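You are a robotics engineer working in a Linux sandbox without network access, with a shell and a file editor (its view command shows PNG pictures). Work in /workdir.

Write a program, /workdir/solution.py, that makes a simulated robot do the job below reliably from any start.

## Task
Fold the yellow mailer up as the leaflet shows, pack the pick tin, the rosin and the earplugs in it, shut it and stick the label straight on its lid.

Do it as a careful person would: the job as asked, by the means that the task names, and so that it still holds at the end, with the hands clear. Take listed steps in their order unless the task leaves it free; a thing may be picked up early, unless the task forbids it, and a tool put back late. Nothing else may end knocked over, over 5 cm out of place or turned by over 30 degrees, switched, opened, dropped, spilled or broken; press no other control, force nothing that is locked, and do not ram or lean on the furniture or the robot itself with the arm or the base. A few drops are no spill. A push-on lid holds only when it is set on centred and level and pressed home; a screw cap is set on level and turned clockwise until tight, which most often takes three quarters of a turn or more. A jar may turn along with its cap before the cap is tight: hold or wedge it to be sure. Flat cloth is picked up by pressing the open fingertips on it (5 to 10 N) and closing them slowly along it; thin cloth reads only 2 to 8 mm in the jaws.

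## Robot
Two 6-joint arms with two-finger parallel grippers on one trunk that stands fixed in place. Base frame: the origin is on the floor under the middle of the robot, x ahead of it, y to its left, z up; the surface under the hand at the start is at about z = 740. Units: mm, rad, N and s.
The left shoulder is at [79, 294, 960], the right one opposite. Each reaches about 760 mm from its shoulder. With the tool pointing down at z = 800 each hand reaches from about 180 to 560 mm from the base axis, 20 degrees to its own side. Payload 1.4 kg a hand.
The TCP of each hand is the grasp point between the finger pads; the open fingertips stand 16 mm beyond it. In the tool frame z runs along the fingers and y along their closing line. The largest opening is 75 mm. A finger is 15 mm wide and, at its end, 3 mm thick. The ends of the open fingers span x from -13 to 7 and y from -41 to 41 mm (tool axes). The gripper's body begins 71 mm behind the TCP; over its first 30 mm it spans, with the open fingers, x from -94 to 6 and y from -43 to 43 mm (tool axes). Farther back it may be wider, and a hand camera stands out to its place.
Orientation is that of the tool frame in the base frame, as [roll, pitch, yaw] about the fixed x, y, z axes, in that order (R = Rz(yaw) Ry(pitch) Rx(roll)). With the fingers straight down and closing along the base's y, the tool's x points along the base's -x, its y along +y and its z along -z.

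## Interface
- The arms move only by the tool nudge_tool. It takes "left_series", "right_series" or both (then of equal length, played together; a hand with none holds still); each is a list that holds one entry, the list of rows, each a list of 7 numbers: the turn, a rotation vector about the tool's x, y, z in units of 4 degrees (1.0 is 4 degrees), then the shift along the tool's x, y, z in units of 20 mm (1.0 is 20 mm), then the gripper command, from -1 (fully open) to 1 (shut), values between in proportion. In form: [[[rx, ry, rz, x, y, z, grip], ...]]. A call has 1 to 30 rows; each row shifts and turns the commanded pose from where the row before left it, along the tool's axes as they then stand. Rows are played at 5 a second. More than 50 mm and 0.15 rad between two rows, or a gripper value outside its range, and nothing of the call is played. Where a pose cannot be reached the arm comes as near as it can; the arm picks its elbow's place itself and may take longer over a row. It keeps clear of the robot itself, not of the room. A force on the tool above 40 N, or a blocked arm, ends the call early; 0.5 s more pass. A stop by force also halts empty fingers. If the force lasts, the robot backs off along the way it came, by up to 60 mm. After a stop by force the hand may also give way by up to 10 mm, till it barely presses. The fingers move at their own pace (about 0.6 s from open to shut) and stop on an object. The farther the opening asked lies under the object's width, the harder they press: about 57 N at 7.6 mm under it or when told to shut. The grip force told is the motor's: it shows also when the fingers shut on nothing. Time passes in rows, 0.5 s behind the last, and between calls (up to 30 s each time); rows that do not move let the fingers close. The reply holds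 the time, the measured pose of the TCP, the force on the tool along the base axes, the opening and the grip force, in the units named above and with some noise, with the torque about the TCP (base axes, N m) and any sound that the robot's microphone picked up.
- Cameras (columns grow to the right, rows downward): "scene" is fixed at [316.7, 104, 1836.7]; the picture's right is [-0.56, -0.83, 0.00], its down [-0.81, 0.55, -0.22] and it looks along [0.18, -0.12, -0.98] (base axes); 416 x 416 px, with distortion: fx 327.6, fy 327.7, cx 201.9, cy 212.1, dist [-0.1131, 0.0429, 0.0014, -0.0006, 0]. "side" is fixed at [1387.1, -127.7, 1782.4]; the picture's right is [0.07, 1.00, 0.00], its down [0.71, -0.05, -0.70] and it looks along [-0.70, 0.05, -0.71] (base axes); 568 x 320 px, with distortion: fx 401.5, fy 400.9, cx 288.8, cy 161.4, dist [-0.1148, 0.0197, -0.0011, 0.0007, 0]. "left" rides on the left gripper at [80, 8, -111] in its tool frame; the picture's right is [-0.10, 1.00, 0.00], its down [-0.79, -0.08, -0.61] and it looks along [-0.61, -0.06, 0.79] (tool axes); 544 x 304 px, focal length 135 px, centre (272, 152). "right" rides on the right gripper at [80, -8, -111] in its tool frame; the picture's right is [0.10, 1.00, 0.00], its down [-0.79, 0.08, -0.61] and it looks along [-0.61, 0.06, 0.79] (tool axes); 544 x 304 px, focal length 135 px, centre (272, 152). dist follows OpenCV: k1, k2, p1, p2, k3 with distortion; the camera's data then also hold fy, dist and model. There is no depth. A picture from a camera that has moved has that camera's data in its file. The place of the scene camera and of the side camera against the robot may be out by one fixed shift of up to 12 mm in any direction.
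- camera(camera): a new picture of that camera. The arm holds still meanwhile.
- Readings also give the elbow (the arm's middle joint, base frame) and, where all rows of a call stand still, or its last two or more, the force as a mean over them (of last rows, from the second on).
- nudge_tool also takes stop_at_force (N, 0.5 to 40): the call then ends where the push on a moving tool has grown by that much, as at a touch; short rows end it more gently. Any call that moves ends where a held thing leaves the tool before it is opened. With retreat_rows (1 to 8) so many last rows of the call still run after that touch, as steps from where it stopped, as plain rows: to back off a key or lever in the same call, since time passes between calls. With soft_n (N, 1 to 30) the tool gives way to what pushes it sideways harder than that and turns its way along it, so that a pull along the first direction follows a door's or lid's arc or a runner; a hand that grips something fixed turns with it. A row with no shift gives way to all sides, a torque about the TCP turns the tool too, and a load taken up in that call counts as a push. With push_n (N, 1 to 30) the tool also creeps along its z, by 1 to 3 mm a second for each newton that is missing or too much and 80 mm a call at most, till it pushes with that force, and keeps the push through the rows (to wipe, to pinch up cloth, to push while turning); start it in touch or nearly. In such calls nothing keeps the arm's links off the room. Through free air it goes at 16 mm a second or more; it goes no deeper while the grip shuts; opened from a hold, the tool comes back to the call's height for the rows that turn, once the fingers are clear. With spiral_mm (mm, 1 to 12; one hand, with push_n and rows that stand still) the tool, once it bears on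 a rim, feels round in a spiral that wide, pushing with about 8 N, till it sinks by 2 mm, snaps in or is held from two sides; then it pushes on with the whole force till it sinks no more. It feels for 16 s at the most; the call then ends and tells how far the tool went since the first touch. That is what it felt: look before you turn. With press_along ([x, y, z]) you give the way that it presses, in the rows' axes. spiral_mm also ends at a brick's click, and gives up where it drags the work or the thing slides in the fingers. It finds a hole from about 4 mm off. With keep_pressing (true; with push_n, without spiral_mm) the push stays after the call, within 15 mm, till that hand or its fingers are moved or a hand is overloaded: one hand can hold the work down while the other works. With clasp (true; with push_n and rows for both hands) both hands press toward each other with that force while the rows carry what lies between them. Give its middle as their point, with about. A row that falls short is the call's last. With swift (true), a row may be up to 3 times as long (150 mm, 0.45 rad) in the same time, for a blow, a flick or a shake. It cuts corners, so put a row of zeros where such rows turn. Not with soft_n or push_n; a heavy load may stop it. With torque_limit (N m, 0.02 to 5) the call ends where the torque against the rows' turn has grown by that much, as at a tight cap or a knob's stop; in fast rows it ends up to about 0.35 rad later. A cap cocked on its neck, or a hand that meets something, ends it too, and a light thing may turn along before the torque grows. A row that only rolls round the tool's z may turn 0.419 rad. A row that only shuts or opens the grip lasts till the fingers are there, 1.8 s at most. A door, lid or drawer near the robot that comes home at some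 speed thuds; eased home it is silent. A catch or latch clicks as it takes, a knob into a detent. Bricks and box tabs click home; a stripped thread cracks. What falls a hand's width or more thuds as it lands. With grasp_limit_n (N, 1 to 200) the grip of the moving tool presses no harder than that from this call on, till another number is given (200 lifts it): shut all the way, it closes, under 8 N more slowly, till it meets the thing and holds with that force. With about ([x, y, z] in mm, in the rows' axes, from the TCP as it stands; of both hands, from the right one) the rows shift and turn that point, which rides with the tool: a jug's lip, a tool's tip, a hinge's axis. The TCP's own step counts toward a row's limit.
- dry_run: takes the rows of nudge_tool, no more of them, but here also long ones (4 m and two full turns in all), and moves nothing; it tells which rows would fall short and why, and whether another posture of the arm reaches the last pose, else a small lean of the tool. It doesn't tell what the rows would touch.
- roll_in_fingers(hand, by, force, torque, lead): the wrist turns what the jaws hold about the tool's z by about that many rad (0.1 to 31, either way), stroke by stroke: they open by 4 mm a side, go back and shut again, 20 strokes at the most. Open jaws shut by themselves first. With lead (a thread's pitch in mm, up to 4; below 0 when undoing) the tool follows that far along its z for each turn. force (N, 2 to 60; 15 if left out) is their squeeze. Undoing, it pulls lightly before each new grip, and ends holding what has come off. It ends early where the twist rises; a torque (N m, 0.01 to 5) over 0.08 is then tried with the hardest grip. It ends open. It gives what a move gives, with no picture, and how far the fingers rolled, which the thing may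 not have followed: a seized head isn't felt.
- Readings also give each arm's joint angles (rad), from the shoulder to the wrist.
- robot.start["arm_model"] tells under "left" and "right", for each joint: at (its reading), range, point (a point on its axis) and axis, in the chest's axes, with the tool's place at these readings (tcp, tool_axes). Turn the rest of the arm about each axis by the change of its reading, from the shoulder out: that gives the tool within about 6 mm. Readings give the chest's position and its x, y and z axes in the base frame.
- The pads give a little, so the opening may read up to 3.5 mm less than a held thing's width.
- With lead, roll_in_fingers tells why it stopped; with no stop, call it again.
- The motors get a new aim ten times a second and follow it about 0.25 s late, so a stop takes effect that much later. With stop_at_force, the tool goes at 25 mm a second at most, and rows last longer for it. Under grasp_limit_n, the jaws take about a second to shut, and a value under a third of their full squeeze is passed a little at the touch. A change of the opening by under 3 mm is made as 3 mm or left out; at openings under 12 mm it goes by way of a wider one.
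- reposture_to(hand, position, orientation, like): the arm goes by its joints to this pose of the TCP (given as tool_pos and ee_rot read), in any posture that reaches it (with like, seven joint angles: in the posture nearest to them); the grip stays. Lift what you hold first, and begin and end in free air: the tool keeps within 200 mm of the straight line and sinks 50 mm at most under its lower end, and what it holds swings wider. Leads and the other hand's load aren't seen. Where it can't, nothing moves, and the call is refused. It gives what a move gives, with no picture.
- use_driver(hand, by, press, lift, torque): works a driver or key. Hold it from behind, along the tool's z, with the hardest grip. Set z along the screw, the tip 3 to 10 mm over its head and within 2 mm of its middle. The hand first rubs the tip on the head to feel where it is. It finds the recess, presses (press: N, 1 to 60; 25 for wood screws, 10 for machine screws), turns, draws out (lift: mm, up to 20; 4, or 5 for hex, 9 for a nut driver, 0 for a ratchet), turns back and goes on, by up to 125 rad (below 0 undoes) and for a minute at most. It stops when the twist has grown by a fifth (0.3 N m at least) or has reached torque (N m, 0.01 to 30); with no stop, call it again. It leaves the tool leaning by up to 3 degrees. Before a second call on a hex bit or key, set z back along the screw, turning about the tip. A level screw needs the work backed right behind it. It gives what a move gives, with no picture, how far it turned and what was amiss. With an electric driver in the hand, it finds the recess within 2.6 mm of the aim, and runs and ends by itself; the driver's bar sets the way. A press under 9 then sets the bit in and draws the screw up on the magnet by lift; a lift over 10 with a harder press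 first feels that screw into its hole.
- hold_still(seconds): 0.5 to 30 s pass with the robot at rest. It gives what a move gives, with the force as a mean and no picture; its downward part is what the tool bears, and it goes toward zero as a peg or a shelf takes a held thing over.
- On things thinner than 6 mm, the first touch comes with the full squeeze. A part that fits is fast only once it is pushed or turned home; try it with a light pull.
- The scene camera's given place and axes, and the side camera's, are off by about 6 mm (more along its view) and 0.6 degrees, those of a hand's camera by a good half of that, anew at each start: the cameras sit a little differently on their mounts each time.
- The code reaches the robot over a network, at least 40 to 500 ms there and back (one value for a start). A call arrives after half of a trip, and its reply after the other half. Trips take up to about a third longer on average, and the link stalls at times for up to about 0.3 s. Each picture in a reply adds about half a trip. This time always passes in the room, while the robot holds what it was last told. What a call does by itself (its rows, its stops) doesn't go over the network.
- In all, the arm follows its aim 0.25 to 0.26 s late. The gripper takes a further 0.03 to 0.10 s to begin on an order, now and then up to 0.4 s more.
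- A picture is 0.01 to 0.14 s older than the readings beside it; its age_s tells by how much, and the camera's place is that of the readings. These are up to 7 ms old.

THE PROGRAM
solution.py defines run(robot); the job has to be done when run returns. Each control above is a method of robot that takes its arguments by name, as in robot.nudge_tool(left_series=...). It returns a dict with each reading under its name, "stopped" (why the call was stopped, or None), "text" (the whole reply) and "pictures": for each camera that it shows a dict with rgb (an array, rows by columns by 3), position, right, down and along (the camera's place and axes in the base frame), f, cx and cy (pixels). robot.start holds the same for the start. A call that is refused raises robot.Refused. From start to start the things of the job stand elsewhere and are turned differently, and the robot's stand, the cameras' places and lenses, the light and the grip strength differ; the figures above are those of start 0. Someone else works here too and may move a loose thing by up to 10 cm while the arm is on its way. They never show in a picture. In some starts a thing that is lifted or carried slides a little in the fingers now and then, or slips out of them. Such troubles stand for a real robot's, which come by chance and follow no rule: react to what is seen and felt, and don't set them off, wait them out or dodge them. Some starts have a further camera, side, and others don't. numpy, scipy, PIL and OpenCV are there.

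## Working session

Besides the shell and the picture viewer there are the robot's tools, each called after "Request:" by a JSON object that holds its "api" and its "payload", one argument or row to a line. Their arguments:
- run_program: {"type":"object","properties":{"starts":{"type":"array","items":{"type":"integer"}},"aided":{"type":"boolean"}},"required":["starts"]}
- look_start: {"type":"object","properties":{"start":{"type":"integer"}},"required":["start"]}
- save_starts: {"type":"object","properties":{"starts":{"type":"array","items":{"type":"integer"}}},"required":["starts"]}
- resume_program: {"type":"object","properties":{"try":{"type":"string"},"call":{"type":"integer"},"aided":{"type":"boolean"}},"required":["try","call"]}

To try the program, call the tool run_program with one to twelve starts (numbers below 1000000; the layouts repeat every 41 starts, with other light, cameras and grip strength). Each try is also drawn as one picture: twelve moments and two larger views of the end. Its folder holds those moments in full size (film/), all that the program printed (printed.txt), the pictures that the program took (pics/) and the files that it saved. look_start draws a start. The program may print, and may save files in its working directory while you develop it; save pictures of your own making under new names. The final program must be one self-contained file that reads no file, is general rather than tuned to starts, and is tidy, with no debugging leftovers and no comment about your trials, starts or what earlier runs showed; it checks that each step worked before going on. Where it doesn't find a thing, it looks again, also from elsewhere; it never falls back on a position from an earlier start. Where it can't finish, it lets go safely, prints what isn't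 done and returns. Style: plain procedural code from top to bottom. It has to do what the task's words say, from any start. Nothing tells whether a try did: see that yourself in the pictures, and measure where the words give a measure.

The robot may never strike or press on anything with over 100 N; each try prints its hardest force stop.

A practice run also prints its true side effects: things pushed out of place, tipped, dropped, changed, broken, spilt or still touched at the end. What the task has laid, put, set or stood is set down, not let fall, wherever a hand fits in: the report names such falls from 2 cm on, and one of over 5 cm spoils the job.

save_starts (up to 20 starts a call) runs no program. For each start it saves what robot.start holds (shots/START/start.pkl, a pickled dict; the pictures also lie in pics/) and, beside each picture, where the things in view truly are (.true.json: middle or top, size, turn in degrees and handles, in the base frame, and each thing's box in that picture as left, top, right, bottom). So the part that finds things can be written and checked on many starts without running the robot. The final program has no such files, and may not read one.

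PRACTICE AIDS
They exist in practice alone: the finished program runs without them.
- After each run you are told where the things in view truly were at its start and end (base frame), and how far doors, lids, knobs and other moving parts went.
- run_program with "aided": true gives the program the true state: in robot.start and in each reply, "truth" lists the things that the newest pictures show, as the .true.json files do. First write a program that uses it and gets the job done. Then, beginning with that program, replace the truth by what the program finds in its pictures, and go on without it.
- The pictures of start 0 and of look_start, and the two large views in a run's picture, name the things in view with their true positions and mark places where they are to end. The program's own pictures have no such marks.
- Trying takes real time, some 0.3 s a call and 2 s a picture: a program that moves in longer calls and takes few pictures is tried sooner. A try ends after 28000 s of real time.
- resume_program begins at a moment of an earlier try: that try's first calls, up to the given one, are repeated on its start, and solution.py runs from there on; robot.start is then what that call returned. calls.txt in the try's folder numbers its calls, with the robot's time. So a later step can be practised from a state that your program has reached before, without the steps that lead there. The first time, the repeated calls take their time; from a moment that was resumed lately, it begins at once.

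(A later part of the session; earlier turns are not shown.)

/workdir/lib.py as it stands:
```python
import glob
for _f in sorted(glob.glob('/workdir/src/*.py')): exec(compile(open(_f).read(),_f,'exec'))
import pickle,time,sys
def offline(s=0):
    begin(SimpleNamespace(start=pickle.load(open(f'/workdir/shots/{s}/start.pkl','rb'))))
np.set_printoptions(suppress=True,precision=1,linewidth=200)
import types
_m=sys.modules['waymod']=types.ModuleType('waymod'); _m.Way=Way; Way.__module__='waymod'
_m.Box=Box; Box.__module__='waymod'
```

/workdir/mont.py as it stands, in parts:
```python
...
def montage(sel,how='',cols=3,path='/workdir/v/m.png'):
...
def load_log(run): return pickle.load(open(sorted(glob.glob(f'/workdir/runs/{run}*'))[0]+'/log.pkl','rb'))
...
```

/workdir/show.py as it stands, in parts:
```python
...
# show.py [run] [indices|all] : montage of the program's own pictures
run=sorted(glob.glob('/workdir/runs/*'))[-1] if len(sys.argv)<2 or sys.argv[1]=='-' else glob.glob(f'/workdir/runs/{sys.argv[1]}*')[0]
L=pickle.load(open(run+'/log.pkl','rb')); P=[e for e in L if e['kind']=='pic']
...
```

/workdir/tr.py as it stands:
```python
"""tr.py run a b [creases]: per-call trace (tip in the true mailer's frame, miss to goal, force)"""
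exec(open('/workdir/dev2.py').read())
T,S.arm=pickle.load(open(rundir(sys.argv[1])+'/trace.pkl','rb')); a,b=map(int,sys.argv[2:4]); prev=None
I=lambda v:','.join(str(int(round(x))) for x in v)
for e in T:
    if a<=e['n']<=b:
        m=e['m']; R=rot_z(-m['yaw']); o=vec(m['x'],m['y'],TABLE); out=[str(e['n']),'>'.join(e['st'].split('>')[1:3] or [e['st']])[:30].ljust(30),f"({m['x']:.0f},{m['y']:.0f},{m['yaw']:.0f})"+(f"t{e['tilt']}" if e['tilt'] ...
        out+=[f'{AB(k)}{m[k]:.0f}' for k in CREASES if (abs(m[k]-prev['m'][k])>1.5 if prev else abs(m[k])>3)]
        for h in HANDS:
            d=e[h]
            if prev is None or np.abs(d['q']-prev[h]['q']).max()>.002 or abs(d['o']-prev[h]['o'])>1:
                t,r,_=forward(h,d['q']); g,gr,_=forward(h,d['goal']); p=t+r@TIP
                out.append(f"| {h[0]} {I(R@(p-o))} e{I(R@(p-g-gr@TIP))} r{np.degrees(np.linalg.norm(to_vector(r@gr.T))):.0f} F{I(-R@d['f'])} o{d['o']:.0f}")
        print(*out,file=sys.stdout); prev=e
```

```bash
cd /workdir; cat >> lib.py <<'EOF'
def rundir(r): return sorted(glob.glob(f'/workdir/runs/{r}*'))[0]
EOF
sed -i "s#glob.glob(f'/workdir/runs/{sys.argv\[1\]}\*')\[0\]#rundir(sys.argv[1])#" tr.py
python tr.py 084_start1 655 667 | cut -c1-170;  python tr.py 084_start29 622 636 | cut -c1-170; echo; python tr.py 084_start3 714 740 | cut -c1-170 | sed 's/shut_lid:[0-9]*>//'
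```

```text
655 fold_wing:19>pinch:250         (408,22,-1)t2z2 front89 back89 lid-4 LFE90 LBE90 LW-17 LO90 LR88 LI92 RFE90 RBE90 RO90 RR93 RI87 | l -7,214,159 e-2,2,-1 r1 F-1,0,0 o75
656 fold_wing:20                   (408,22,-1)t2z2 | r 78,-65,233 e-2,0,-4 r1 F-1,1,-4 o2
657 fold_wing:21>bend_over:291     (408,22,-1)t2z2 | l 87,170,142 e-2,2,-5 r2 F5,1,0 o0
658 fold_wing:21>bend_over:292     (408,22,-1)t1z2 LW-37 | l 88,135,117 e-4,5,-6 r2 F-2,-2,1 o0 | r 78,-65,233 e-2,0,-4 r1 F-1,0,-4 o2
659 fold_wing:21>bend_over:293     (408,22,-1)t1z2 LW-18 | l 38,56,123 e0,2,-6 r1 F0,-1,-1 o0
660 fold_wing:21>bend_over:294     (408,22,-1)t1z2 | l 37,56,123 e0,2,-6 r1 F0,0,-1 o0
661 fold_wing:21>bend_over:295     (408,22,-1)t1z2 | l 13,156,152 e-1,2,-3 r2 F0,1,1 o0
662 fold_wing:22                   (408,22,-1)t1z2 | r 78,-65,233 e-2,0,-3 r1 F-2,1,0 o2
663 fold_wing:23                   (408,22,-1) lid-2 | r 78,-65,233 e-2,0,-3 r1 F-1,0,0 o30
664 fold_wing:24                   (408,22,-1) | r 84,-121,255 e1,-1,-4 r0 F4,-1,1 o30
665 attempt:79><lambda             (408,22,-1) | l -7,214,158 e-1,2,-2 r1 F1,0,1 o75
666 attempt:79><lambda             (408,22,-1) | l -6,214,159 e-1,2,-1 r1 F0,0,2 o75 | r 4,-218,158 e-1,-1,-2 r1 F-1,0,1 o75
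622 fold_wing:19>pinch:248         (384,14,-0) front89 back89 LFE90 LBE90 LW-16 LO90 LR81 LI98 RFE90 RBE90 RO90 RR92 RI88 | l -2,219,159 e-4,3,-1 r2 F1,1,0 o75 | r 67,-96
623 fold_wing:19>pinch:249         (384,14,-0) | r 66,-62,232 e0,-1,-6 r1 F-1,0,-2 o45
624 fold_wing:19>pinch:250         (384,14,-0) | r 66,-62,232 e0,-1,-5 r1 F0,1,-1 o2
625 fold_wing:20                   (384,14,-0) | r 66,-62,231 e0,-1,-7 r1 F0,2,-3 o2
626 fold_wing:21>bend_over:291     (384,14,-0) | l 82,174,149 e-4,3,-1 r2 F4,1,0 o0
627 fold_wing:21>bend_over:292     (384,14,-0) LW-34 | l 85,140,123 e-3,5,-3 r2 F1,-2,-1 o0
628 fold_wing:21>bend_over:293     (384,14,-0) LW-17 | l 36,60,124 e2,2,-1 r1 F0,0,-1 o0
629 fold_wing:21>bend_over:294     (384,14,-0) | l 35,59,124 e1,2,-2 r1 F0,-1,-1 o0 | r 66,-62,231 e0,-1,-6 r1 F1,1,-4 o2
630 fold_wing:21>bend_over:295     (384,14,-0) | l 10,160,152 e0,2,0 r2 F1,1,1 o0
631 fold_wing:22                   (384,14,-0) | l 10,161,152 e0,3,0 r2 F0,0,1 o0 | r 66,-62,232 e0,-1,-5 r1 F-2,1,-2 o2
632 fold_wing:23                   (384,14,-0) | r 66,-62,232 e0,-1,-5 r1 F-2,1,-1 o30
633 fold_wing:24                   (384,14,-0) | r 67,-117,259 e1,-1,-1 r0 F3,-2,1 o30
634 attempt:79><lambda             (384,14,-0) | l 0,218,162 e-2,2,2 r1 F-1,0,2 o75
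635 attempt:79><lambda             (384,14,-0) | l 0,218,163 e-2,1,3 r1 F0,0,1 o75 | r 5,-215,160 e1,-2,0 r0 F-1,0,-1 o74

714 fold_tuck:52       (382,17,0) front89 back90 LFE90 LBE90 LW82 LO90 LR85 LI94 RFE90 RBE90 RW89 RO90 RR90 RI89 | l -3,214,160 e-7,0,0 r2 F-1,1,0 o75 | r 62,
715 fold_tuck:52       (382,17,0) | l -2,215,160 e-7,0,0 r2 F-1,0,-1 o75 | r 63,-63,235 e0,0,-3 r2 F1,1,-1 o45
716 fold_tuck:52       (380,12,4) | l 15,218,161 e-7,1,1 r2 F-1,0,0 o75 | r 61,-62,234 e1,0,-3 r1 F1,0,0 o2
717 fold_tuck:53       (385,16,2) lid20 tuck76 | l 2,216,160 e-7,1,0 r2 F0,1,-1 o75 | r -24,-63,179 e-2,-2,4 r9 F0,2,-6 o2
718 fold_tuck:53       (389,16,4)t1z2 lid28 LW87 | r -37,-59,170 e-9,0,-4 r3 F1,0,-3 o2
719 fold_tuck:55       (389,16,4)t1z3 | l 1,0,207 e-5,-2,-5 r2 F1,-1,0 o75 | r -37,-59,170 e-9,0,-4 r3 F1,0,-3 o2
720 fold_tuck:56       (389,16,4)t1z3 | l 7,1,182 e-5,0,-6 r2 F0,1,-1 o75
721 fold_tuck:57       (389,16,4)t1z3 | l 10,3,183 e-2,2,-5 r1 F-1,1,0 o75 | r -37,-59,170 e-9,0,-5 r3 F1,0,-3 o2
722 fold_tuck:57       (389,16,4)t1z3 | l 9,-1,188 e-3,-2,0 r1 F0,0,1 o75
723 fold_tuck:57       (389,16,4)t1z3 | l 12,1,188 e0,0,0 r0 F-2,0,0 o75 | r -38,-59,170 e-10,1,-5 r3 F1,1,-3 o2
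724 fold_tuck:58       (392,16,5)t2z3 lid33 tuck70 | l -13,7,169 e-14,4,-11 r4 F-2,1,-3 o54 | r -44,-58,168 e-12,1,-7 r4 F1,0,-2 o2
726 fold_tuck:60       (393,16,6) tuck65 | l -13,7,169 e-13,5,-11 r4 F-1,1,-3 o54 | r -43,-58,167 e-9,0,-7 r2 F0,1,0 o22
727 fold_tuck:61       (393,16,6) | r -54,-116,169 e-3,0,-2 r1 F-1,-1,1 o22
728 fold_tuck:62       (393,16,6) tuck61 | l -12,8,168 e-13,5,-11 r4 F-2,1,-3 o54 | r -35,-214,160 e1,-2,0 r1 F0,0,1 o75
730 fold_tuck:64       (393,16,6) lid56 tuck43 | l -15,11,140 e-21,10,-19 r6 F2,0,-4 o42
732 shut_lid:75                    (404,17,3) lid86 tuck45 | l -68,10,75 e-17,7,-16 r5 F1,0,-3 o42 | r -34,-216,160 e2,-2,0 r0 F0,0,1 o75
734 shut_lid:78                    (404,17,3) tuck42 | l -78,10,87 e-9,5,-12 r3 F2,0,-2 o74
736 shut_lid:81                    (404,17,3) lid87 tuck32 | l -76,4,76 e-2,-1,-1 r1 F0,-2,-15 o74 | r -34,-215,161 e2,-1,1 r1 F0,0,1 o75
737 shut_lid:82                    (404,17,3) | l -75,4,76 e-2,-1,-1 r1 F0,-1,-15 o74 | r -33,-215,161 e2,-1,1 r1 F0,0,1 o75
738 shut_lid:83                    (404,17,3) lid60 tuck37 | l -41,3,135 e-4,0,-2 r1 F0,1,1 o74
739 attempt:79><lambda             (404,18,3) | l -19,216,161 e-6,1,1 r1 F-1,1,0 o74
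740 attempt:79><lambda             (404,18,3)
```

```bash
cd /workdir; python - <<'EOF'
import sys; sys.argv=['x']
exec(open('mont.py').read())
a=[e for e in load_log('084_start33') if e['n'] in (740,742,744)]+[e for e in load_log('084_start36') if e['n'] in (687,689,691)]
montage(a)
EOF
for s in 5 14 19 26; do python o2.py 084 shut_box $s | cut -c1-700; done
```

```text
## 5 
@729 left wing (395,-1,-0.3) LW90 [0.8 front-13 LI-11 RI-12] 
@749 right wing (394,-1,-1.3) RW84 [0.8 front-13 LI-11 RI-12] 
@769 shutting lid (399,-3,2.7) RW89 lid91 tuck88 [0.9 y+4 lid-6 tuck+17 LI-11 RI-12] rosin [4.0, 38.0, 11.0] yaw 0.0 tilt 0; earplugs [9.0, -18.0, 28.0] yaw -1.0 tilt 0; pick tin [6.0, -24.0, 11.0] yaw -1.0 tilt 0; label [-49.0, -466.0, 75.0] yaw 10.0 tilt 0 (389,-22,18.7)  [0.9 tuck+17 LI-11 RI-12] (385,-25,20.7)  [0.8 tuck+17 LI-11 RI-12] (384,-24,19.7)  [0.8 tuck+17 LI-11 RI-12] rosin [4.0, 37.0, 11.0] yaw 1.0 tilt 0; earplugs [9.0, -18.0, 28.0] yaw 0.0 tilt 0; pick tin [7.0, -26.0, 11.0] yaw 0.0 tilt 0; label [4.0, -24.0, 75.0] yaw 0.0 tilt 2 end call 878 t 1660 real 2346 cpu 52 
## 14 
@663 left wing (386,20,-1.3)  [0.8 y+3 front-11 LI-6 RI-9] @684  (387,21,-2.3)  [0.8 y+4 front-11 LI-6 RI-9] @705  (388,22,-3.3) LW-11 [0.8 y+3 front-10 LI-6 RI-9] @723  (389,22,-3.3) LW79 [0.8 y+3 front-10 LI-6 RI-9] 
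@741 right wing (386,22,-3.3) RW92 [0.8 y+3 front-9 LI-6 RI-9] 
@762 shutting lid (436,16,7.7)  [0.9 y+4 LR+6 LI-8 RI-9] (437,18,7.7) lid7 [0.9 y+4 LR+8 LI-10 RI-9] (435,17,7.7)  [0.9 y+3 LR+9 LI-11 RI-9] (438,11,8.7)  [0.9 y+3 LR+10 LI-12 RI-9] (432,11,7.7) lid91 LW89 LR86 LI93 tuck88 [0.9 y+5 RI-10] rosin [-16.0, 39.0, 11.0] yaw 2.0 tilt 0; earplugs [5.0, -16.0, 28.0] yaw -4.0 tilt 0; pick tin [-5.0, -21.0, 11.0] yaw -3.0 tilt 0; label [-93.0, -470.0, 75.0] yaw -9.0 tilt 0 (391,-25,20.7)  [0.9 y+3 RI-10] (390,-25,20.7)  [0.8 x+3 y+4 RI-10] rosin [-16.0, 39.0, 11.0] yaw 2.0 tilt 0; earplugs [54.0, 2.0, 28.0] yaw -17.0 tilt 0; pick tin [-3.0, -21.0, 11.0] yaw -3.0 tilt 0; label [9.0, -26.0, 75.0] yaw -1.0 tilt 2 end call 918 t 1877 real 2632 cpu 53 
## 19 
@681 left wing (388,12,0.3) LW84 [0.8 front-13 LI-10 RI-11] 
@700 right wing (382,11,0.3) RW90 [0.8 front-12 LI-10 RI-11] 
@721 shutting lid (382,13,5.3) LW89 lid91 tuck88 [0.9 y+4 LI-10 RI-11] rosin [-5.0, 42.0, 11.0] yaw 1.0 tilt 0; earplugs [-8.0, -17.0, 28.0] yaw -2.0 tilt 0; pick tin [-3.0, -30.0, 11.0] yaw -4.0 tilt 0; label [-68.0, -350.0, 75.0] yaw 5.0 tilt 0 (381,-30,26.3)  [0.8 LI-10 RI-11] (380,-30,26.3)  [0.8 LI-10 RI-11] rosin [-4.0, 41.0, 11.0] yaw 1.0 tilt 0; earplugs [-7.0, -18.0, 28.0] yaw -2.0 tilt 0; pick tin [-2.0, -31.0, 11.0] yaw -4.0 tilt 0; label [4.0, -18.0, 75.0] yaw -1.0 tilt 2 end call 815 t 1593 real 2331 cpu 49 
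## 26 
@715 left wing (383,9,0.1) LW87 [0.8 LFE-6 LBE+15 LI-7 RFE-8 RR-15] 
@735 right wing (381,9,0.1) RW86 [0.8 LFE-6 LBE+15 LI-7 RFE-8 RR-15] 
@756 shutting lid (398,5,6.1) lid91 tuck88 [0.9 LFE-6 LBE+15 LI-7 RFE-8 RR-15] rosin [-2.0, 39.0, 11.0] yaw 0.0 tilt 0; earplugs [-4.0, -20.0, 28.0] yaw -1.0 tilt 0; pick tin [0.0, -28.0, 11.0] yaw 0.0 tilt 0; label [21.0, -308.0, 75.0] yaw -34.0 tilt 0 (383,-23,21.1)  [0.8 LFE-6 LBE+15 LI-7 RFE-8 RR-15] (383,-24,21.1)  [0.8 LFE-6 LBE+15 LI-7 RFE-8 RR-15] rosin [-2.0, 40.0, 11.0] yaw 0.0 tilt 0; earplugs [-3.0, -19.0, 28.0] yaw -1.0 tilt 0; pick tin [0.0, -28.0, 11.0] yaw 0.0 tilt 0; label [-5.0, -19.0, 75.0] yaw 0.0 tilt 2 end call 850 t 1566 real 2255 cpu 79 
```

View /workdir/v/m.png

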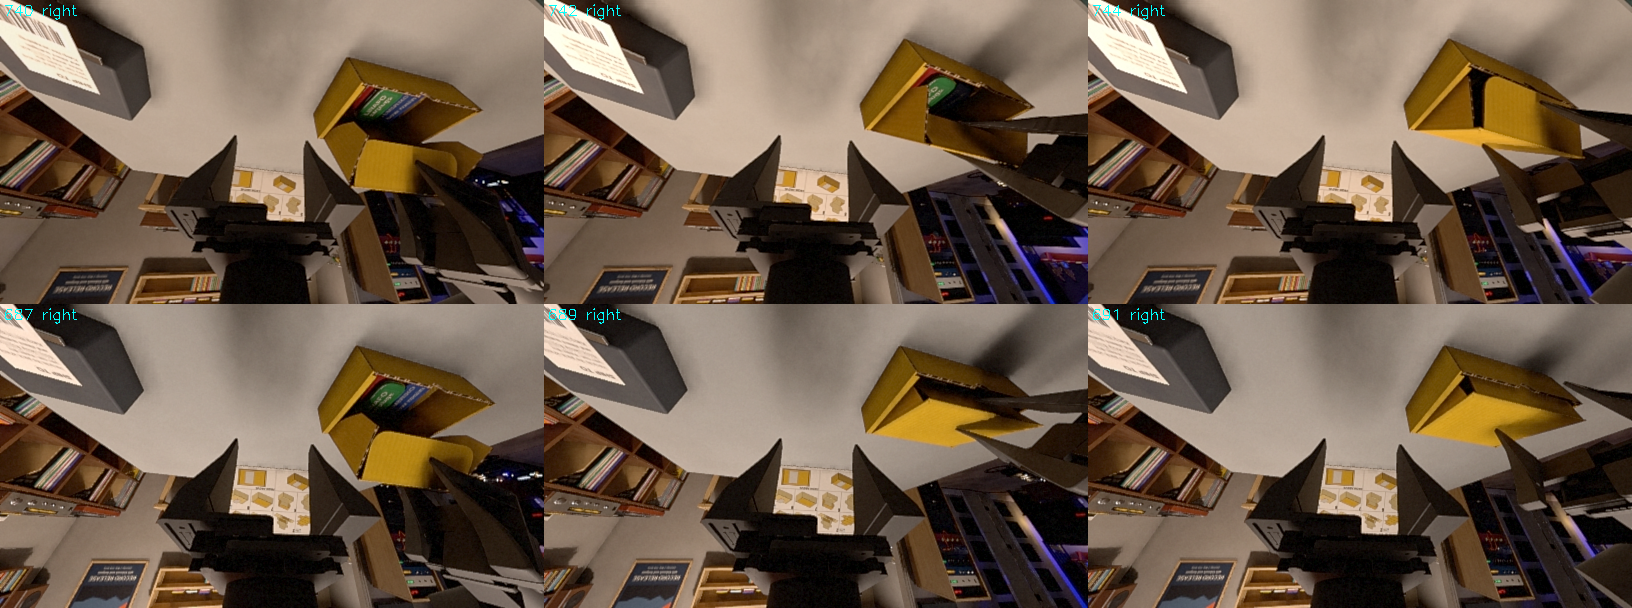

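```bash
cd /workdir; python tr.py 084_start14 762 800 | cut -c1-170 | sed 's/shut_lid:[0-9]*>//'; grep -a -A12 "^== 762" runs/084_start14/out.txt | cut -c1-220;  python o2.py 084 fold_ears 8 | cut -c1-2500
```

```text
763 put_at:175         (386,22,-3) front90 back90 LFE90 LBE90 LW79 LO90 LR86 LI94 RFE90 RBE90 RW92 RO90 RR83 RI96 | l 11,106,103 e-4,3,-6 r2 F2,-1,-1 o40 | r 
764 put_at:175         (411,19,-13) lid19 LW83 | l -22,102,35 e6,1,6 r2 F2,0,-5 o40
765 put_at:175         (433,23,-2) front86 lid16 LW80 | l -21,99,37 e9,-1,8 r2 F1,1,-6 o9
766 put_at:175         (440,16,6) | l -22,97,37 e12,-2,8 r2 F-1,-2,-3 o9
767 put_at:175         (441,16,6) | l -24,98,37 e11,-1,7 r2 F-2,0,-3 o9 | r -68,-199,164 e3,1,4 r1 F0,0,1 o75
768 put_at:175         (439,16,6) | l -24,97,37 e9,-2,7 r2 F-3,1,-4 o9 | r -65,-199,165 e4,1,5 r1 F0,0,1 o75
769 put_at:175         (439,16,6) | l -24,97,37 e9,-2,7 r2 F-2,1,-7 o9
770 put_at:175         (440,15,7) LW89 | l -22,103,37 e10,2,7 r3 F-1,0,-7 o40
771 put_at:175         (436,16,8) front89 lid5 LW80 | l -27,104,104 e-1,4,-5 r2 F0,-1,1 o40
772 put_at:176         (436,16,8) | l -19,217,157 e-1,3,-3 r2 F2,0,1 o75 | r -70,-197,165 e4,0,5 r1 F0,0,1 o75
773 put_at:176         (436,16,8) | l -18,217,158 e-1,3,-2 r2 F2,0,1 o75 | r -75,-212,163 e0,0,3 r0 F-1,-2,-1 o75
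777 put_at:175         (436,16,8) | l 13,109,101 e-5,6,-8 r2 F0,1,-2 o40 | r -75,-212,163 e0,0,3 r0 F-2,-1,0 o75
778 put_at:175         (459,17,-2) lid21 LW85 | l -15,100,39 e8,-3,10 r2 F2,1,-7 o40 | r -60,-225,163 e0,0,3 r0 F-2,0,0 o75
779 put_at:175         (479,21,8)t1z2 lid16 LW81 | l -18,100,38 e7,-4,10 r2 F2,0,-5 o9
780 put_at:175         (439,18,7) | l -19,97,40 e13,0,10 r3 F-3,1,-2 o9
781 put_at:175         (439,18,7) | l -20,97,39 e12,-1,9 r3 F-2,-1,-9 o9
782 put_at:175         (439,18,7) | l -21,97,38 e11,-1,9 r3 F-3,-2,-8 o9
783 put_at:175         (439,18,7) | l -20,97,39 e12,-1,9 r3 F-2,0,-10 o9
784 put_at:175         (440,17,7) front88 LW90 | l -22,102,37 e11,3,8 r3 F0,-2,-9 o40
785 put_at:175         (437,18,8) lid7 LW80 | l -29,101,104 e-2,3,-4 r2 F0,0,1 o40
786 put_at:176         (437,18,8) | l -20,213,159 e-1,1,-1 r2 F2,-1,0 o75 | r -77,-215,162 e-1,-1,2 r0 F-1,0,0 o75
787 put_at:176         (437,18,8) | r -77,-215,162 e-1,-1,2 r0 F-1,-1,-1 o75
791 put_at:175         (437,18,8) | l 11,107,102 e-7,3,-7 r2 F1,1,-1 o40 | r -77,-215,162 e-1,-1,2 r0 F-2,0,0 o75
792 put_at:175         (460,19,-1) lid20 LW83 | l -15,101,40 e7,-2,11 r2 F2,0,-7 o40
793 put_at:175         (480,25,8) lid17 LW81 | l -19,100,38 e7,-2,9 r2 F2,0,-6 o9
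794 put_at:175         (440,18,7) | l -21,96,40 e12,-1,10 r3 F-4,2,-2 o9
795 put_at:175         (439,17,7) | l -21,97,39 e11,-1,9 r3 F-2,1,-7 o9
796 put_at:175         (439,17,7)t1 | l -21,98,38 e11,0,8 r3 F-1,0,-8 o9
797 put_at:175         (439,17,7)t1 | l -21,97,38 e10,-1,8 r3 F-1,-1,-8 o9 | r -76,-216,162 e-1,-1,2 r0 F-1,0,0 o75
798 put_at:175         (438,16,7) LW90 | l -22,101,37 e8,1,7 r3 F0,-2,-9 o40 | r -75,-215,162 e-1,-1,2 r0 F-1,-1,0 o75
799 put_at:175         (435,17,8) lid8 LW80 | l -28,100,105 e-2,2,-4 r2 F1,0,1 o40
800 put_at:176         (435,17,8) | l -19,213,157 e-2,1,-3 r2 F2,0,1 o75
== 762 t1590 r2231 shutting the lid
   T (436,16,7.7) front89 back90 LFE90 LBE90 LW80 LO90 LR84 LI96 RFE90 RBE90 RW91 RO90 RR83 RI97  | 0.9 y+4 LR+6 LI-8 RI-9
   T (437,18,7.7) front89 back90 lid7 LFE90 LBE90 LW80 LO90 LR82 LI97 RFE90 RBE90 RW91 RO90 RR82 RI97  | 0.9 y+4 LR+8 LI-10 RI-9
   T (435,17,7.7) front89 back90 lid8 LFE90 LBE90 LW80 LO90 LR81 LI98 RFE90 RBE90 RW91 RO90 RR82 RI97  | 0.9 y+3 LR+9 LI-11 RI-9
   T (438,11,8.7) front89 back90 lid8 LFE90 LBE90 LW80 LO90 LR80 LI100 RFE90 RBE90 RW91 RO90 RR82 RI97  | 0.9 y+3 LR+10 LI-12 RI-9
   T (432,11,7.7) front89 back91 lid91 tuck88 LFE90 LBE90 LW89 LO90 LR86 LI93 RFE90 RBE90 RW92 RO90 RR82 RI98  | 0.9 y+5 RI-10
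   rosin [-16.0, 39.0, 11.0] yaw 2.0 tilt 0; earplugs [5.0, -16.0, 28.0] yaw -4.0 tilt 0; pick tin [-5.0, -21.0, 11.0] yaw -3.0 tilt 0; label [-93.0, -470.0, 75.0] yaw -9.0 tilt 0
== 852 t1763 r2462 stage label_box
   T (391,-25,20.7) front89 back91 lid91 tuck88 LFE90 LBE90 LW89 LO90 LR86 LI93 RFE90 RBE90 RW92 RO90 RR82 RI98  | 0.9 y+3 RI-10
   saw label [402.0, -470.0] yaw -1 err [-0.3, -2.2] 0.2
   T (390,-25,20.7) front89 back91 lid91 tuck88 LFE90 LBE90 LW89 LO90 LR86 LI93 RFE90 RBE90 RW92 RO90 RR82 RI98  | 0.8 x+3 y+4 RI-10
   rosin [-16.0, 39.0, 11.0] yaw 2.0 tilt 0; earplugs [54.0, 2.0, 28.0] yaw -17.0 tilt 0; pick tin [-3.0, -21.0, 11.0] yaw -3.0 tilt 0; label [9.0, -26.0, 75.0] yaw -1.0 tilt 2
end call 918 t 1877 real 2632 cpu 53
## 8 
@259 left back ear (396,-3,0.9)  [0.7] (397,-3,0.9) back68 LBE84 [0.6] 
@290 right back ear (397,-3,0.9) RBE88 [0.8 y+3] 
@305 left front ear (397,-3,0.9) front79 LFE88 [0.6] 
@320 right front ear (397,-3,0.9) RFE90 [0.7] 
@335 straightening back (422,-37,-10.1) back75 [0.6] @348  (422,-37,-9.1) back82 [0.8] 
@361 left side (410,-5,-2.1)  [0.7] (410,-5,-2.1) back78 LI55 [0.5 0.7] @407  (411,-5,-2.1) LI38 LO47 [0.6 0.7] @434  ! 441 a79>fold_side:409>roll_side:374 stopped in row 16 (right hand): the force on the tool passed its limit at 40 N (the readin [] (385,-48,-5.1) LI65 RBE71 [0.7 LR+10 LI-10 RBE+16] @451  ! 452 a79>fold_side:407>hold_bottom:301>hold:47>press:40>travel:123 stopped in row 14 (right hand): the force on the tool passed its limit at 40 N (the readin [] (376,-47,-9.1) back72 RFE75 [0.6 0.7 LBE+22 LR+10 LI-9] @466  ! 473 a79>fold_side:409>roll_side:374 stopped in row 15 (right hand): the force on the tool passed its limit at 40 N (the readin [] (357,-68,-14.1)  [0.7 LBE+22 LR+10 LI-8] @483  ! 486 a79>fold_side:407>hold_bottom:301>hold:47>press:43>together:34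 stopped in row 4 (right hand): the force on the tool passed its limit at 44 N (the reading [] (355,-69,-14.1) front68 [0.7 LBE+22 LR+10 LI-8] @495  ! 502 a79>fold_side:409>roll_side:374 stopped in row 18 (right hand): the force on the tool passed its limit at 40 N (the readin [] (337,-94,-15.1) LO46 LI60 [0.7 LBE+22 LR+6] @512  ! 515 a79>fold_side:407>hold_bottom:301>hold:47>press:43>together:34 stopped in row 4 (right hand): the force on the tool passed its limit at 41 N (the reading [] (329,-99,-14.1)  [0.7 LBE+22 LR+6] FAILED GiveUp('folding the left side') fold_sides:30>achieve:78>achieve:93 end call 524 t 1103 real 1541 cpu 62 
```

```bash
cd /workdir; python tr.py 084_start8 335 344 | cut -c1-190; python tr.py 084_start8 434 446 | cut -c1-190; python tr.py 084_start8 452 456 | cut -c1-190
```

```text
336 straighten:326>hold_bottom:301 (397,-3,1) front80 back65 LFE88 LBE84 LW-15 RFE90 RBE88 | l 1,214,162 e0,-1,2 r0 F-1,1,0 o75 | r -8,-33,42 e-1,-2,1 r0 F0,1,-1 o0
337 straighten:326>hold_bottom:301 (397,-3,1) | r -10,-33,15 e-3,-1,-1 r1 F-1,0,-1 o0
338 straighten:326>hold_bottom:301 (397,-3,1) | r -15,-37,4 e-8,-6,-2 r2 F1,0,-21 o0
339 straighten:327>travel:123      (397,-3,1) | l 91,123,37 e4,0,-1 r1 F-3,-1,0 o0 | r -14,-37,4 e-8,-6,-2 r2 F1,1,-22 o0
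340 straighten:328                 (396,-3,1) back84 | l 67,91,29 e6,0,-9 r2 F-6,0,3 o0 | r -14,-37,4 e-8,-6,-2 r2 F1,2,-23 o0
341 straighten:329                 (396,-3,1) | l 78,123,43 e0,0,-4 r1 F-1,0,2 o0
342 straighten:331>let_go:59       (396,-3,1) | l 79,123,43 e0,1,-4 r1 F-1,0,1 o0 | r -13,-35,8 e1,3,2 r1 F-1,0,0 o0
343 straighten:331>let_go:60       (396,-3,1) | r -15,-36,43 e-1,1,3 r0 F1,0,1 o0
344 attempt:79><lambda             (422,-37,-10) back75 | l -70,239,158 e-1,-3,-2 r0 F-2,-1,0 o75 | r -38,-9,44 e-1,1,3 r1 F1,0,2 o0
435 fold_side:407>hold_bottom:301  (411,-5,-2) front80 back78 LFE88 LBE84 LW-14 LO47 LI38 RFE90 RBE87 | l -71,238,191 e0,-1,1 r1 F0,1,0 o74 | r -11,-34,38 e-5,-1,-3 r0 F0,0,-1 o0
436 fold_side:407>hold_bottom:301  (411,-5,-2) | r -11,-34,12 e-5,-1,-4 r1 F0,-1,0 o0
437 fold_side:407>hold_bottom:301  (411,-5,-2) | r -14,-38,4 e-8,-5,-2 r2 F2,0,-22 o0
438 fold_side:409>roll_side:370    (411,-4,-2) LI43 | l -42,179,93 e-3,1,-1 r1 F-1,-1,1 o54 | r -14,-39,3 e-8,-5,-2 r2 F1,2,-22 o0
439 fold_side:409>roll_side:371    (411,-4,-2) LO74 LR6 LI73 | l 15,125,65 e2,-2,4 r1 F2,-1,-3 o55 | r -14,-39,3 e-8,-5,-2 r2 F2,2,-23 o0
440 fold_side:409>roll_side:372    (411,-4,-2) LFE98 LBE96 LO92 LR2 LI50 | l 16,91,82 e3,0,5 r1 F1,-4,0 o55
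441 fold_side:409>roll_side:374    (417,-14,-4) LFE101 LBE100 LR-0 LI121 | l 23,86,64 e19,-15,40 r12 F-2,0,0 o34 | r -16,-28,7 e-5,-3,1 r1 F-1,1,-4 o0
442 fold_side:409>roll_side:374    (416,-16,-4) LFE89 LBE89 LO88 LR6 | l 23,91,63 e-1,3,-1 r0 F0,0,-1 o34 | r -17,-29,3 e-6,-6,-2 r2 F1,3,-23 o0
443 withdraw:72                    (416,-16,-4) LO86 LI114 | l 23,91,64 e0,0,0 r0 F-1,0,-1 o48 | r -17,-29,3 e-7,-6,-2 r2 F0,2,-23 o0
444 withdraw:74                    (416,-16,-4) LBE84 LO70 LR3 LI83 | l -13,99,105 e-5,2,0 r1 F-2,1,0 o48
445 withdraw:72                    (416,-16,-4) | r -17,-29,4 e0,0,0 r0 F0,2,-22 o13
446 withdraw:74                    (399,-37,-4) LO63 LI81 | r -30,-49,7 e-31,-22,-46 r10 F-3,-1,-2 o14
452 fold_side:407>hold_bottom:301  (376,-46,-9) front78 back72 LFE88 LBE84 LW-14 LO50 LI65 RFE76 RBE71 | l -11,260,158 e-5,1,-2 r2 F0,1,0 o75 | r -36,-76,7 e-40,-42,-34 r15 F0,0,0 o0
453 fold_side:407>hold_bottom:301  (376,-46,-9) | l -9,260,158 e-3,1,-2 r1 F2,0,1 o75
454 withdraw:72                    (376,-46,-9)
455 withdraw:72                    (376,-46,-9) | r -38,-76,7 e-1,0,0 r0 F0,0,-1 o14
456 withdraw:74                    (376,-47,-9) | r -29,-90,58 e1,0,-1 r0 F-1,-1,2 o14
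```

```bash
cd /workdir; for s in 1 5 12 14 19 26 3 22 33 29 36; do python o2.py 084 - $s | tr '\n' ' ' | sed 's/@[0-9]* left wing.*//; s/saw [a-z ]* \[[^]]*\] yaw [-0-9]* err \[[^]]*\] [-0-9.]*//g; s/\[0\.[0-9][^]]*\]//g; s/in box/\nIN/g' | sed 's/  */ /g' | grep -v "^IN" | cut -c1-1500; done
```

```text
## 1 cal [403.0, -84.3, -26.4] off [12.0, 6.7] 0.6 @36 surveyed (403,-84,-26.4) @101 back (414,3,4.6) (400,21,10.6) (387,19,14.6) (387,20,14.6) LBE47 (380,13,13.6) LBE7 back82 LW-18 @208 front (392,23,17.6) (391,24,17.6) RFE45 (402,25,15.6) RFE0 front84 @267 left back ear (390,24,2.6) (390,24,2.6) back67 LBE81 @299 right back ear (389,25,2.6) RBE86 @314 left front ear (389,25,2.6) front79 LFE87 @329 right front ear (387,26,2.6) RFE88 @344 straightening back (413,-0,-6.4) back75 @357 (416,-4,-8.4) back82 @370 straightening front (416,-4,-8.4) front85 @383 left side (406,19,-1.4) (406,19,-1.4) LI53 @423 (407,19,-2.4) LI34 LO48 @445 ! 479 a79>fold_side:410>latch:390 click, click (408,19,-1.4) front88 back87 LBE90 LO90 LI91 LR88 @491 right side (408,20,-2.4) RI51 @517 (407,21,-2.4) RI42 RO44 @539 ! 555 a79>fold_side:410>latch:391 click, click (407,21,-2.4) RBE90 RO90 RI87 RR93 @566 packing pick tin (407,21,-2.4) 
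## 5 cal [373.9, -97.1, -7.3] off [1.9, -2.1] -0.3 @36 surveyed (374,-97,-7.3) @105 back (378,-15,5.7) (374,-9,7.7) (374,-3,10.7) (374,-3,10.7) LBE47 (368,-13,10.7) LBE8 back83 LW-14 @205 front (394,-4,14.7) (394,-4,14.7) RFE44 (395,-2,17.7) RFE0 front84 @263 left back ear (391,-4,2.7) (391,-4,2.7) back65 LBE84 @298 right back ear (390,-3,2.7) RBE86 @313 left front ear (390,-3,2.7) front77 LFE86 @328 right front ear (389,-2,2.7) RFE88 @343 straightening back (414,-45,-9.3) back75 @356 (417,-51,-11.3) back82 @369 straightening front (417,-51,-11.3) front84 @382 left side (406,-11,-2.3) (406,-11,-2.3) back78 LI52 @423 (406,-11,-2.3) LI35 LO48 @445 (412,-19,-2.3) back83 LO52 LI72 LR41 @497 ! 518 a79>fold_side:410>latch:390 click, click (413,-20,-2.3) front88 back87 LFE90 LBE90 LO90 LR84 LI95 @530 right side (398,-2,-0.3) (398,-2,-0.3) RI55 @569 (397,-2,-0.3) RI40 RO45 @591 ! 606 a79>fold_side:410>latch:391 click, click (397,-2,-0.3) RBE90 RO90 RI95 RR84 @617 packing pick tin (397,-2,-0.3) 
## 12 cal [345.3, -2.9, 0.1] off [11.3, -3.9] -0.9 @38 surveyed (345,-3,0.1) @105 back (353,22,11.1) (354,22,11.1) LBE46 (346,17,8.1) LBE9 back82 LW-16 @165 front (387,25,17.1) (387,25,17.1) back78 RFE45 (390,27,19.1) RFE0 front85 @224 left back ear (385,25,2.1) (385,25,2.1) back65 LBE84 @257 right back ear (383,27,2.1) RBE87 @272 left front ear (404,26,0.1) (404,26,0.1) front80 LFE87 @304 right front ear (403,26,0.1) RFE89 @319 straightening back (406,24,-1.9) back82 @332 left side (406,24,-1.9) LI54 @356 (406,25,-1.9) LI35 LO48 @376 ! 410 a79>fold_side:410>latch:390 click, click (407,25,-1.9) front88 back87 LBE90 LO90 LI92 LR88 @422 right side (406,26,-1.9) RI54 @449 (406,26,-1.9) RI41 RO46 @471 ! 496 a79>fold_side:410>latch:386 click, click (406,27,-1.9) RO90 RI91 RR88 (387,13,0.1) @523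 packing pick tin (386,13,0.1) 
## 14 cal [417.2, -158.5, -20.3] off [1.2, 5.5] 0.7 @36 surveyed (417,-159,-20.3) @103 back (416,-35,4.7) (396,-6,12.7) (389,-5,14.7) (389,-5,14.7) LBE45 (383,-11,12.7) LBE9 back82 LW-15 @213 front (397,-3,16.7) (396,-3,16.7) RFE46 (403,-2,14.7) RFE0 front84 @270 left back ear (394,-3,1.7) (394,-3,1.7) back65 LBE84 @303 right back ear (393,-3,1.7) RBE87 @318 left front ear (393,-3,1.7) front78 LFE84 @333 right front ear (393,-3,1.7) RFE90 @348 straightening back (425,-36,-5.3) back75 @361 (425,-36,-5.3) back82 @374 straightening front (425,-36,-5.3) front85 @387 left side (409,-12,-1.3) (409,-12,-1.3) LI51 @425 (409,-12,-1.3) LI37 LO47 @445 ! 478 a79>fold_side:410>latch:390 click, click (410,-12,-1.3) front88 back87 LFE90 LBE90 LO90 LI91 LR89 @490 right side (410,-12,-1.3) RI46 @516 (410,-12,-0.3) RI30 RO49 @538 ! 552 a79>fold_side:410>latch:391 click, click (411,-14,-1.3) RO90 RI96 RR83 (386,17,-0.3) @577 packing pick tin (386,17,-0.3) 
## 19 cal [371.0, 27.7, -28.7] off [-1.0, -11.3] -1.7 @38 surveyed (371,28,-28.7) @105 back (380,61,11.3) (373,65,17.3) (373,65,17.3) LBE48 (359,65,10.3) LBE14 back81 LW-13 @190 front (383,64,20.3) (383,65,20.3) RFE45 (389,67,21.3) RFE0 front84 @244 left back ear (382,63,3.3) (382,63,0.3) (382,63,0.3) back67 LBE84 @289 right back ear (381,64,0.3) back60 RBE88 @304 left front ear (407,64,-0.7) (407,64,-0.7) front79 LFE89 @332 right front ear (406,64,-0.7) RFE86 @347 straightening back (407,63,-0.7) back82 @360 straightening front (407,63,-0.7) front84 @373 left side (407,63,-0.7) LI55 @398 (407,64,-0.7) LI36 LO48 @420 ! 460 a79>fold_side:410>latch:391 stopped in row 2 (right hand): the force on the tool passed its limit at 40 N (the reading [] (414,55,0.3) LI70 LR43 @471 ! 485 a79>fold_side:410>latch:391 click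, click (414,55,0.3) front88 back87 LBE90 LO90 LR86 LI93 @496 right side (412,57,0.3) RI54 @522 (408,61,1.3) RI40 RO45 @544 ! 561 a79>fold_side:410>latch:391 click, click (407,61,1.3) RFE90 RO90 RI98 RR82 (389,12,0.3) @586 packing pick tin (389,12,0.3) 
## 26 cal [433.9, -24.1, -32.9] off [-10.1, -4.1] 0.1 @38 surveyed (434,-24,-32.9) @107 back (454,80,0.1) (404,95,18.1) (393,95,21.1) (393,95,21.1) LBE48 (384,91,19.1) LBE9 back82 LW-14 @221 front (381,95,24.1) (381,94,25.1) RFE42 (373,93,32.1) RFE0 front85 @278 left back ear (372,96,6.1) (371,94,1.1) (371,94,1.1) back67 LBE84 @333 right back ear (372,94,1.1) RBE91 @348 left front ear (405,95,0.1) (405,95,0.1) front80 LFE90 @382 right front ear (406,95,-0.9) RFE84 @402 straightening back (406,95,-0.9) back82 @420 straightening front (406,95,-0.9) front85 @433 left side (406,95,-0.9) LI55 @462 (406,95,-0.9) LI33 LO49 @486 ! 511 a79>fold_side:410>latch:386 click, click (406,96,-0.9) back87 LBE90 LO90 LI91 LR88 @529 right side (406,96,-0.9) RI53 @555 (405,95,-0.9) RI42 RO44 @575 ! 592 a79>fold_side:410>latch:391 click, click (406,95,-0.9) RFE90 RO90 RI87 RR92 (394,22,8.1) (385,10,-0.9) @631 packing pick tin (385,10,-0.9) 
## 3 cal [471.4, -157.9, -21.0] off [7.4, 7.1] 1.0 @34 surveyed (471,-158,-21.0) @101 back (447,-24,-4.0) ! 149 a79>raise_wall:260>put_at:175>a79><lambda>:175>shift_mailer:165>slide:116>together:34 stopped in row 3 (left hand): the force on the tool passed its limit at 40 N (403,-9,9.0) (395,-3,12.0) (395,-3,12.0) LBE43 (380,-6,7.0) LBE10 back82 LW-14 @219 front (398,-0,14.0) (397,-0,14.0) RFE44 (413,1,10.0) RFE0 front85 @275 left back ear (400,-2,1.0) (400,-2,1.0) back70 LBE84 @305 right back ear (400,-2,1.0) RBE88 @320 left front ear (400,-2,1.0) front80 LFE88 @335 right front ear (400,-2,1.0) RFE89 @350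 straightening back (409,-17,-4.0) back82 @363 left side (409,-17,-4.0) LR10 LI43 @389 (409,-16,-4.0) LI33 LO44 @411 (411,-17,-4.0) LBE90 LO90 LR72 LI107 @460 ! 484 a79>fold_side:410>latch:387 click, click (411,-17,-4.0) front88 back87 LR88 LI92 @496 right side (411,-17,-4.0) RI50 @522 (411,-18,-4.0) RI39 RO47 @543 ! 559 a79>fold_side:410>latch:391 click, click (411,-18,-4.0) RO90 RI89 RR90 (389,15,0.0) @584 packing pick tin (389,15,0.0) 
## 22 cal [399.9, -85.3, 1.7] off [-2.1, 2.7] 0.7 @36 surveyed (400,-85,1.7) @116 back (384,-20,9.7) (390,-3,14.7) (390,-3,14.7) LBE44 (381,-7,8.7) LBE12 back82 LW-13 @193 front (397,-1,15.7) (397,-1,15.7) RFE42 (406,-2,15.7) RFE0 front85 @247 left back ear (395,-1,1.7) (395,-1,1.7) back64 LBE88 @278 right back ear (395,-1,1.7) RBE88 @293 left front ear (395,-1,1.7) front80 LFE84 @308 right front ear (395,-1,1.7) RFE87 @323 straightening back (399,-6,-0.3) back82 @336 left side (399,-6,-0.3) LI55 @360 (399,-6,-0.3) LI33 LO49 @381 ! 416 a79>fold_side:410>latch:390 click, click (401,-4,-0.3) front88 back87 LFE90 LO90 LI96 LR84 @428 right side (401,-5,-0.3) RI55 @453 (401,-5,-0.3) RI38 RO47 @475 ! 490 a79>fold_side:410>latch:391 click, click (401,-5,-0.3) RO90 RI99 RR80 @501 packing pick tin (401,-5,-0.3) 
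## 33 cal [409.6, -56.7, -11.8] off -1.8 @38 surveyed (410,-57,-11.8) @120 back (404,-17,4.2) (388,-4,11.2) (387,-3,13.2) (386,-2,13.2) LBE45 (375,-7,11.2) LBE9 back82 LW-15 @221 front (399,-0,16.2) (399,-0,16.2) RFE44 (409,0,16.2) RFE0 front84 @281 left back ear (397,-1,2.2) (397,-1,2.2) back66 LBE84 @312 right back ear (397,-1,2.2) RBE90 @327 left front ear (397,-1,2.2) front79 LFE87 @342 right front ear (397,-1,2.2) RFE88 @357 straightening back (425,-33,-8.8) back75 @370 (423,-33,-5.8) back82 @383 straightening front (423,-33,-5.8) front84 @396 left side (407,-13,-0.8) (407,-13,-0.8) LI54 @436 (407,-12,-0.8) LI36 LO48 @458 ! 491 a79>fold_side:410>latch:390 click, click (409,-12,-0.8) front88 back87 LBE90 LO90 LI93 LR86 @503 right side (407,-11,-0.8) RI55 @528 (407,-11,-0.8) RI36 RO48 @550 ! 564 a79>fold_side:410>latch:391 click, click (406,-9,-0.8) RO90 RI86 RR94 (388,13,0.2) @589 packing pick tin (388,13,0.2) 
## 29 cal [443.5, -32.8, 32.6] off [8.5, 3.2] 0.6 @38 surveyed (444,-33,32.6) @103 back (398,-5,20.6) (390,-2,18.6) (391,-1,18.6) LBE45 (383,-9,17.6) LBE8 back82 LW-17 @180 front (398,-2,17.6) (397,-2,17.6) RFE46 (406,-0,16.6) RFE0 front84 @233 left back ear (393,-3,2.6) (393,-3,2.6) back66 LBE84 @264 right back ear (392,-3,2.6) RBE87 @279 left front ear (392,-3,2.6) front79 LFE87 @294 right front ear (393,-3,2.6) RFE92 @309 straightening back (414,-46,-8.4) back77 @322 (414,-44,-7.4) back82 @335 left side (404,-7,-0.4) (404,-7,-0.4) back78 LI55 @374 (404,-7,-0.4) LI34 LO48 @395 ! 432 a79>fold_side:410>latch:391 click, click (410,-11,-1.4) front88 back87 LBE90 LO90 LI95 LR84 @443 right side (408,-10,-1.4) RI55 @470 (407,-10,-1.4) RI37 RO47 @492 ! 508 a79>fold_side:410>latch:391 click, click (408,-10,-1.4) RO90 RI88 RR92 (385,13,0.6) @533 packing pick tin (385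,13,0.6) 
## 36 cal [427.8, -54.7, -21.2] off [1.8, 5.3] 0.8 @36 surveyed (428,-55,-21.2) @101 back (404,1,7.8) (396,2,14.8) (396,2,13.8) LBE46 (381,-2,8.8) LBE12 back82 LW-14 @187 front (399,-0,14.8) (397,1,14.8) RFE46 (397,4,17.8) RFE0 front84 @240 left back ear (395,-1,0.8) (395,-1,0.8) back65 LBE86 @271 right back ear (394,-1,1.8) RBE84 @286 left front ear (394,-1,1.8) front78 LFE87 @301 right front ear (393,-1,1.8) RFE89 @316 straightening back (419,-43,-8.2) back76 @329 (421,-49,-10.2) back82 @342 left side (409,-8,-2.2) (409,-8,-2.2) back78 LI54 @382 (408,-8,-1.2) LI34 LO48 @403 ! 437 a79>fold_side:410>latch:391 click, click (411,-12,-0.2) front88 back87 LBE90 LO90 LI96 LR83 @448 right side (410,-12,-0.2) RI52 @474 (410,-11,-0.2) RI37 RO46 @496 ! 512 a79>fold_side:410>latch:391 click, click (410,-13,-0.2) RBE90 RO90 RI98 RR82 (389,13,-0.2) @537 packing pick tin (389,13,-0.2) 
```

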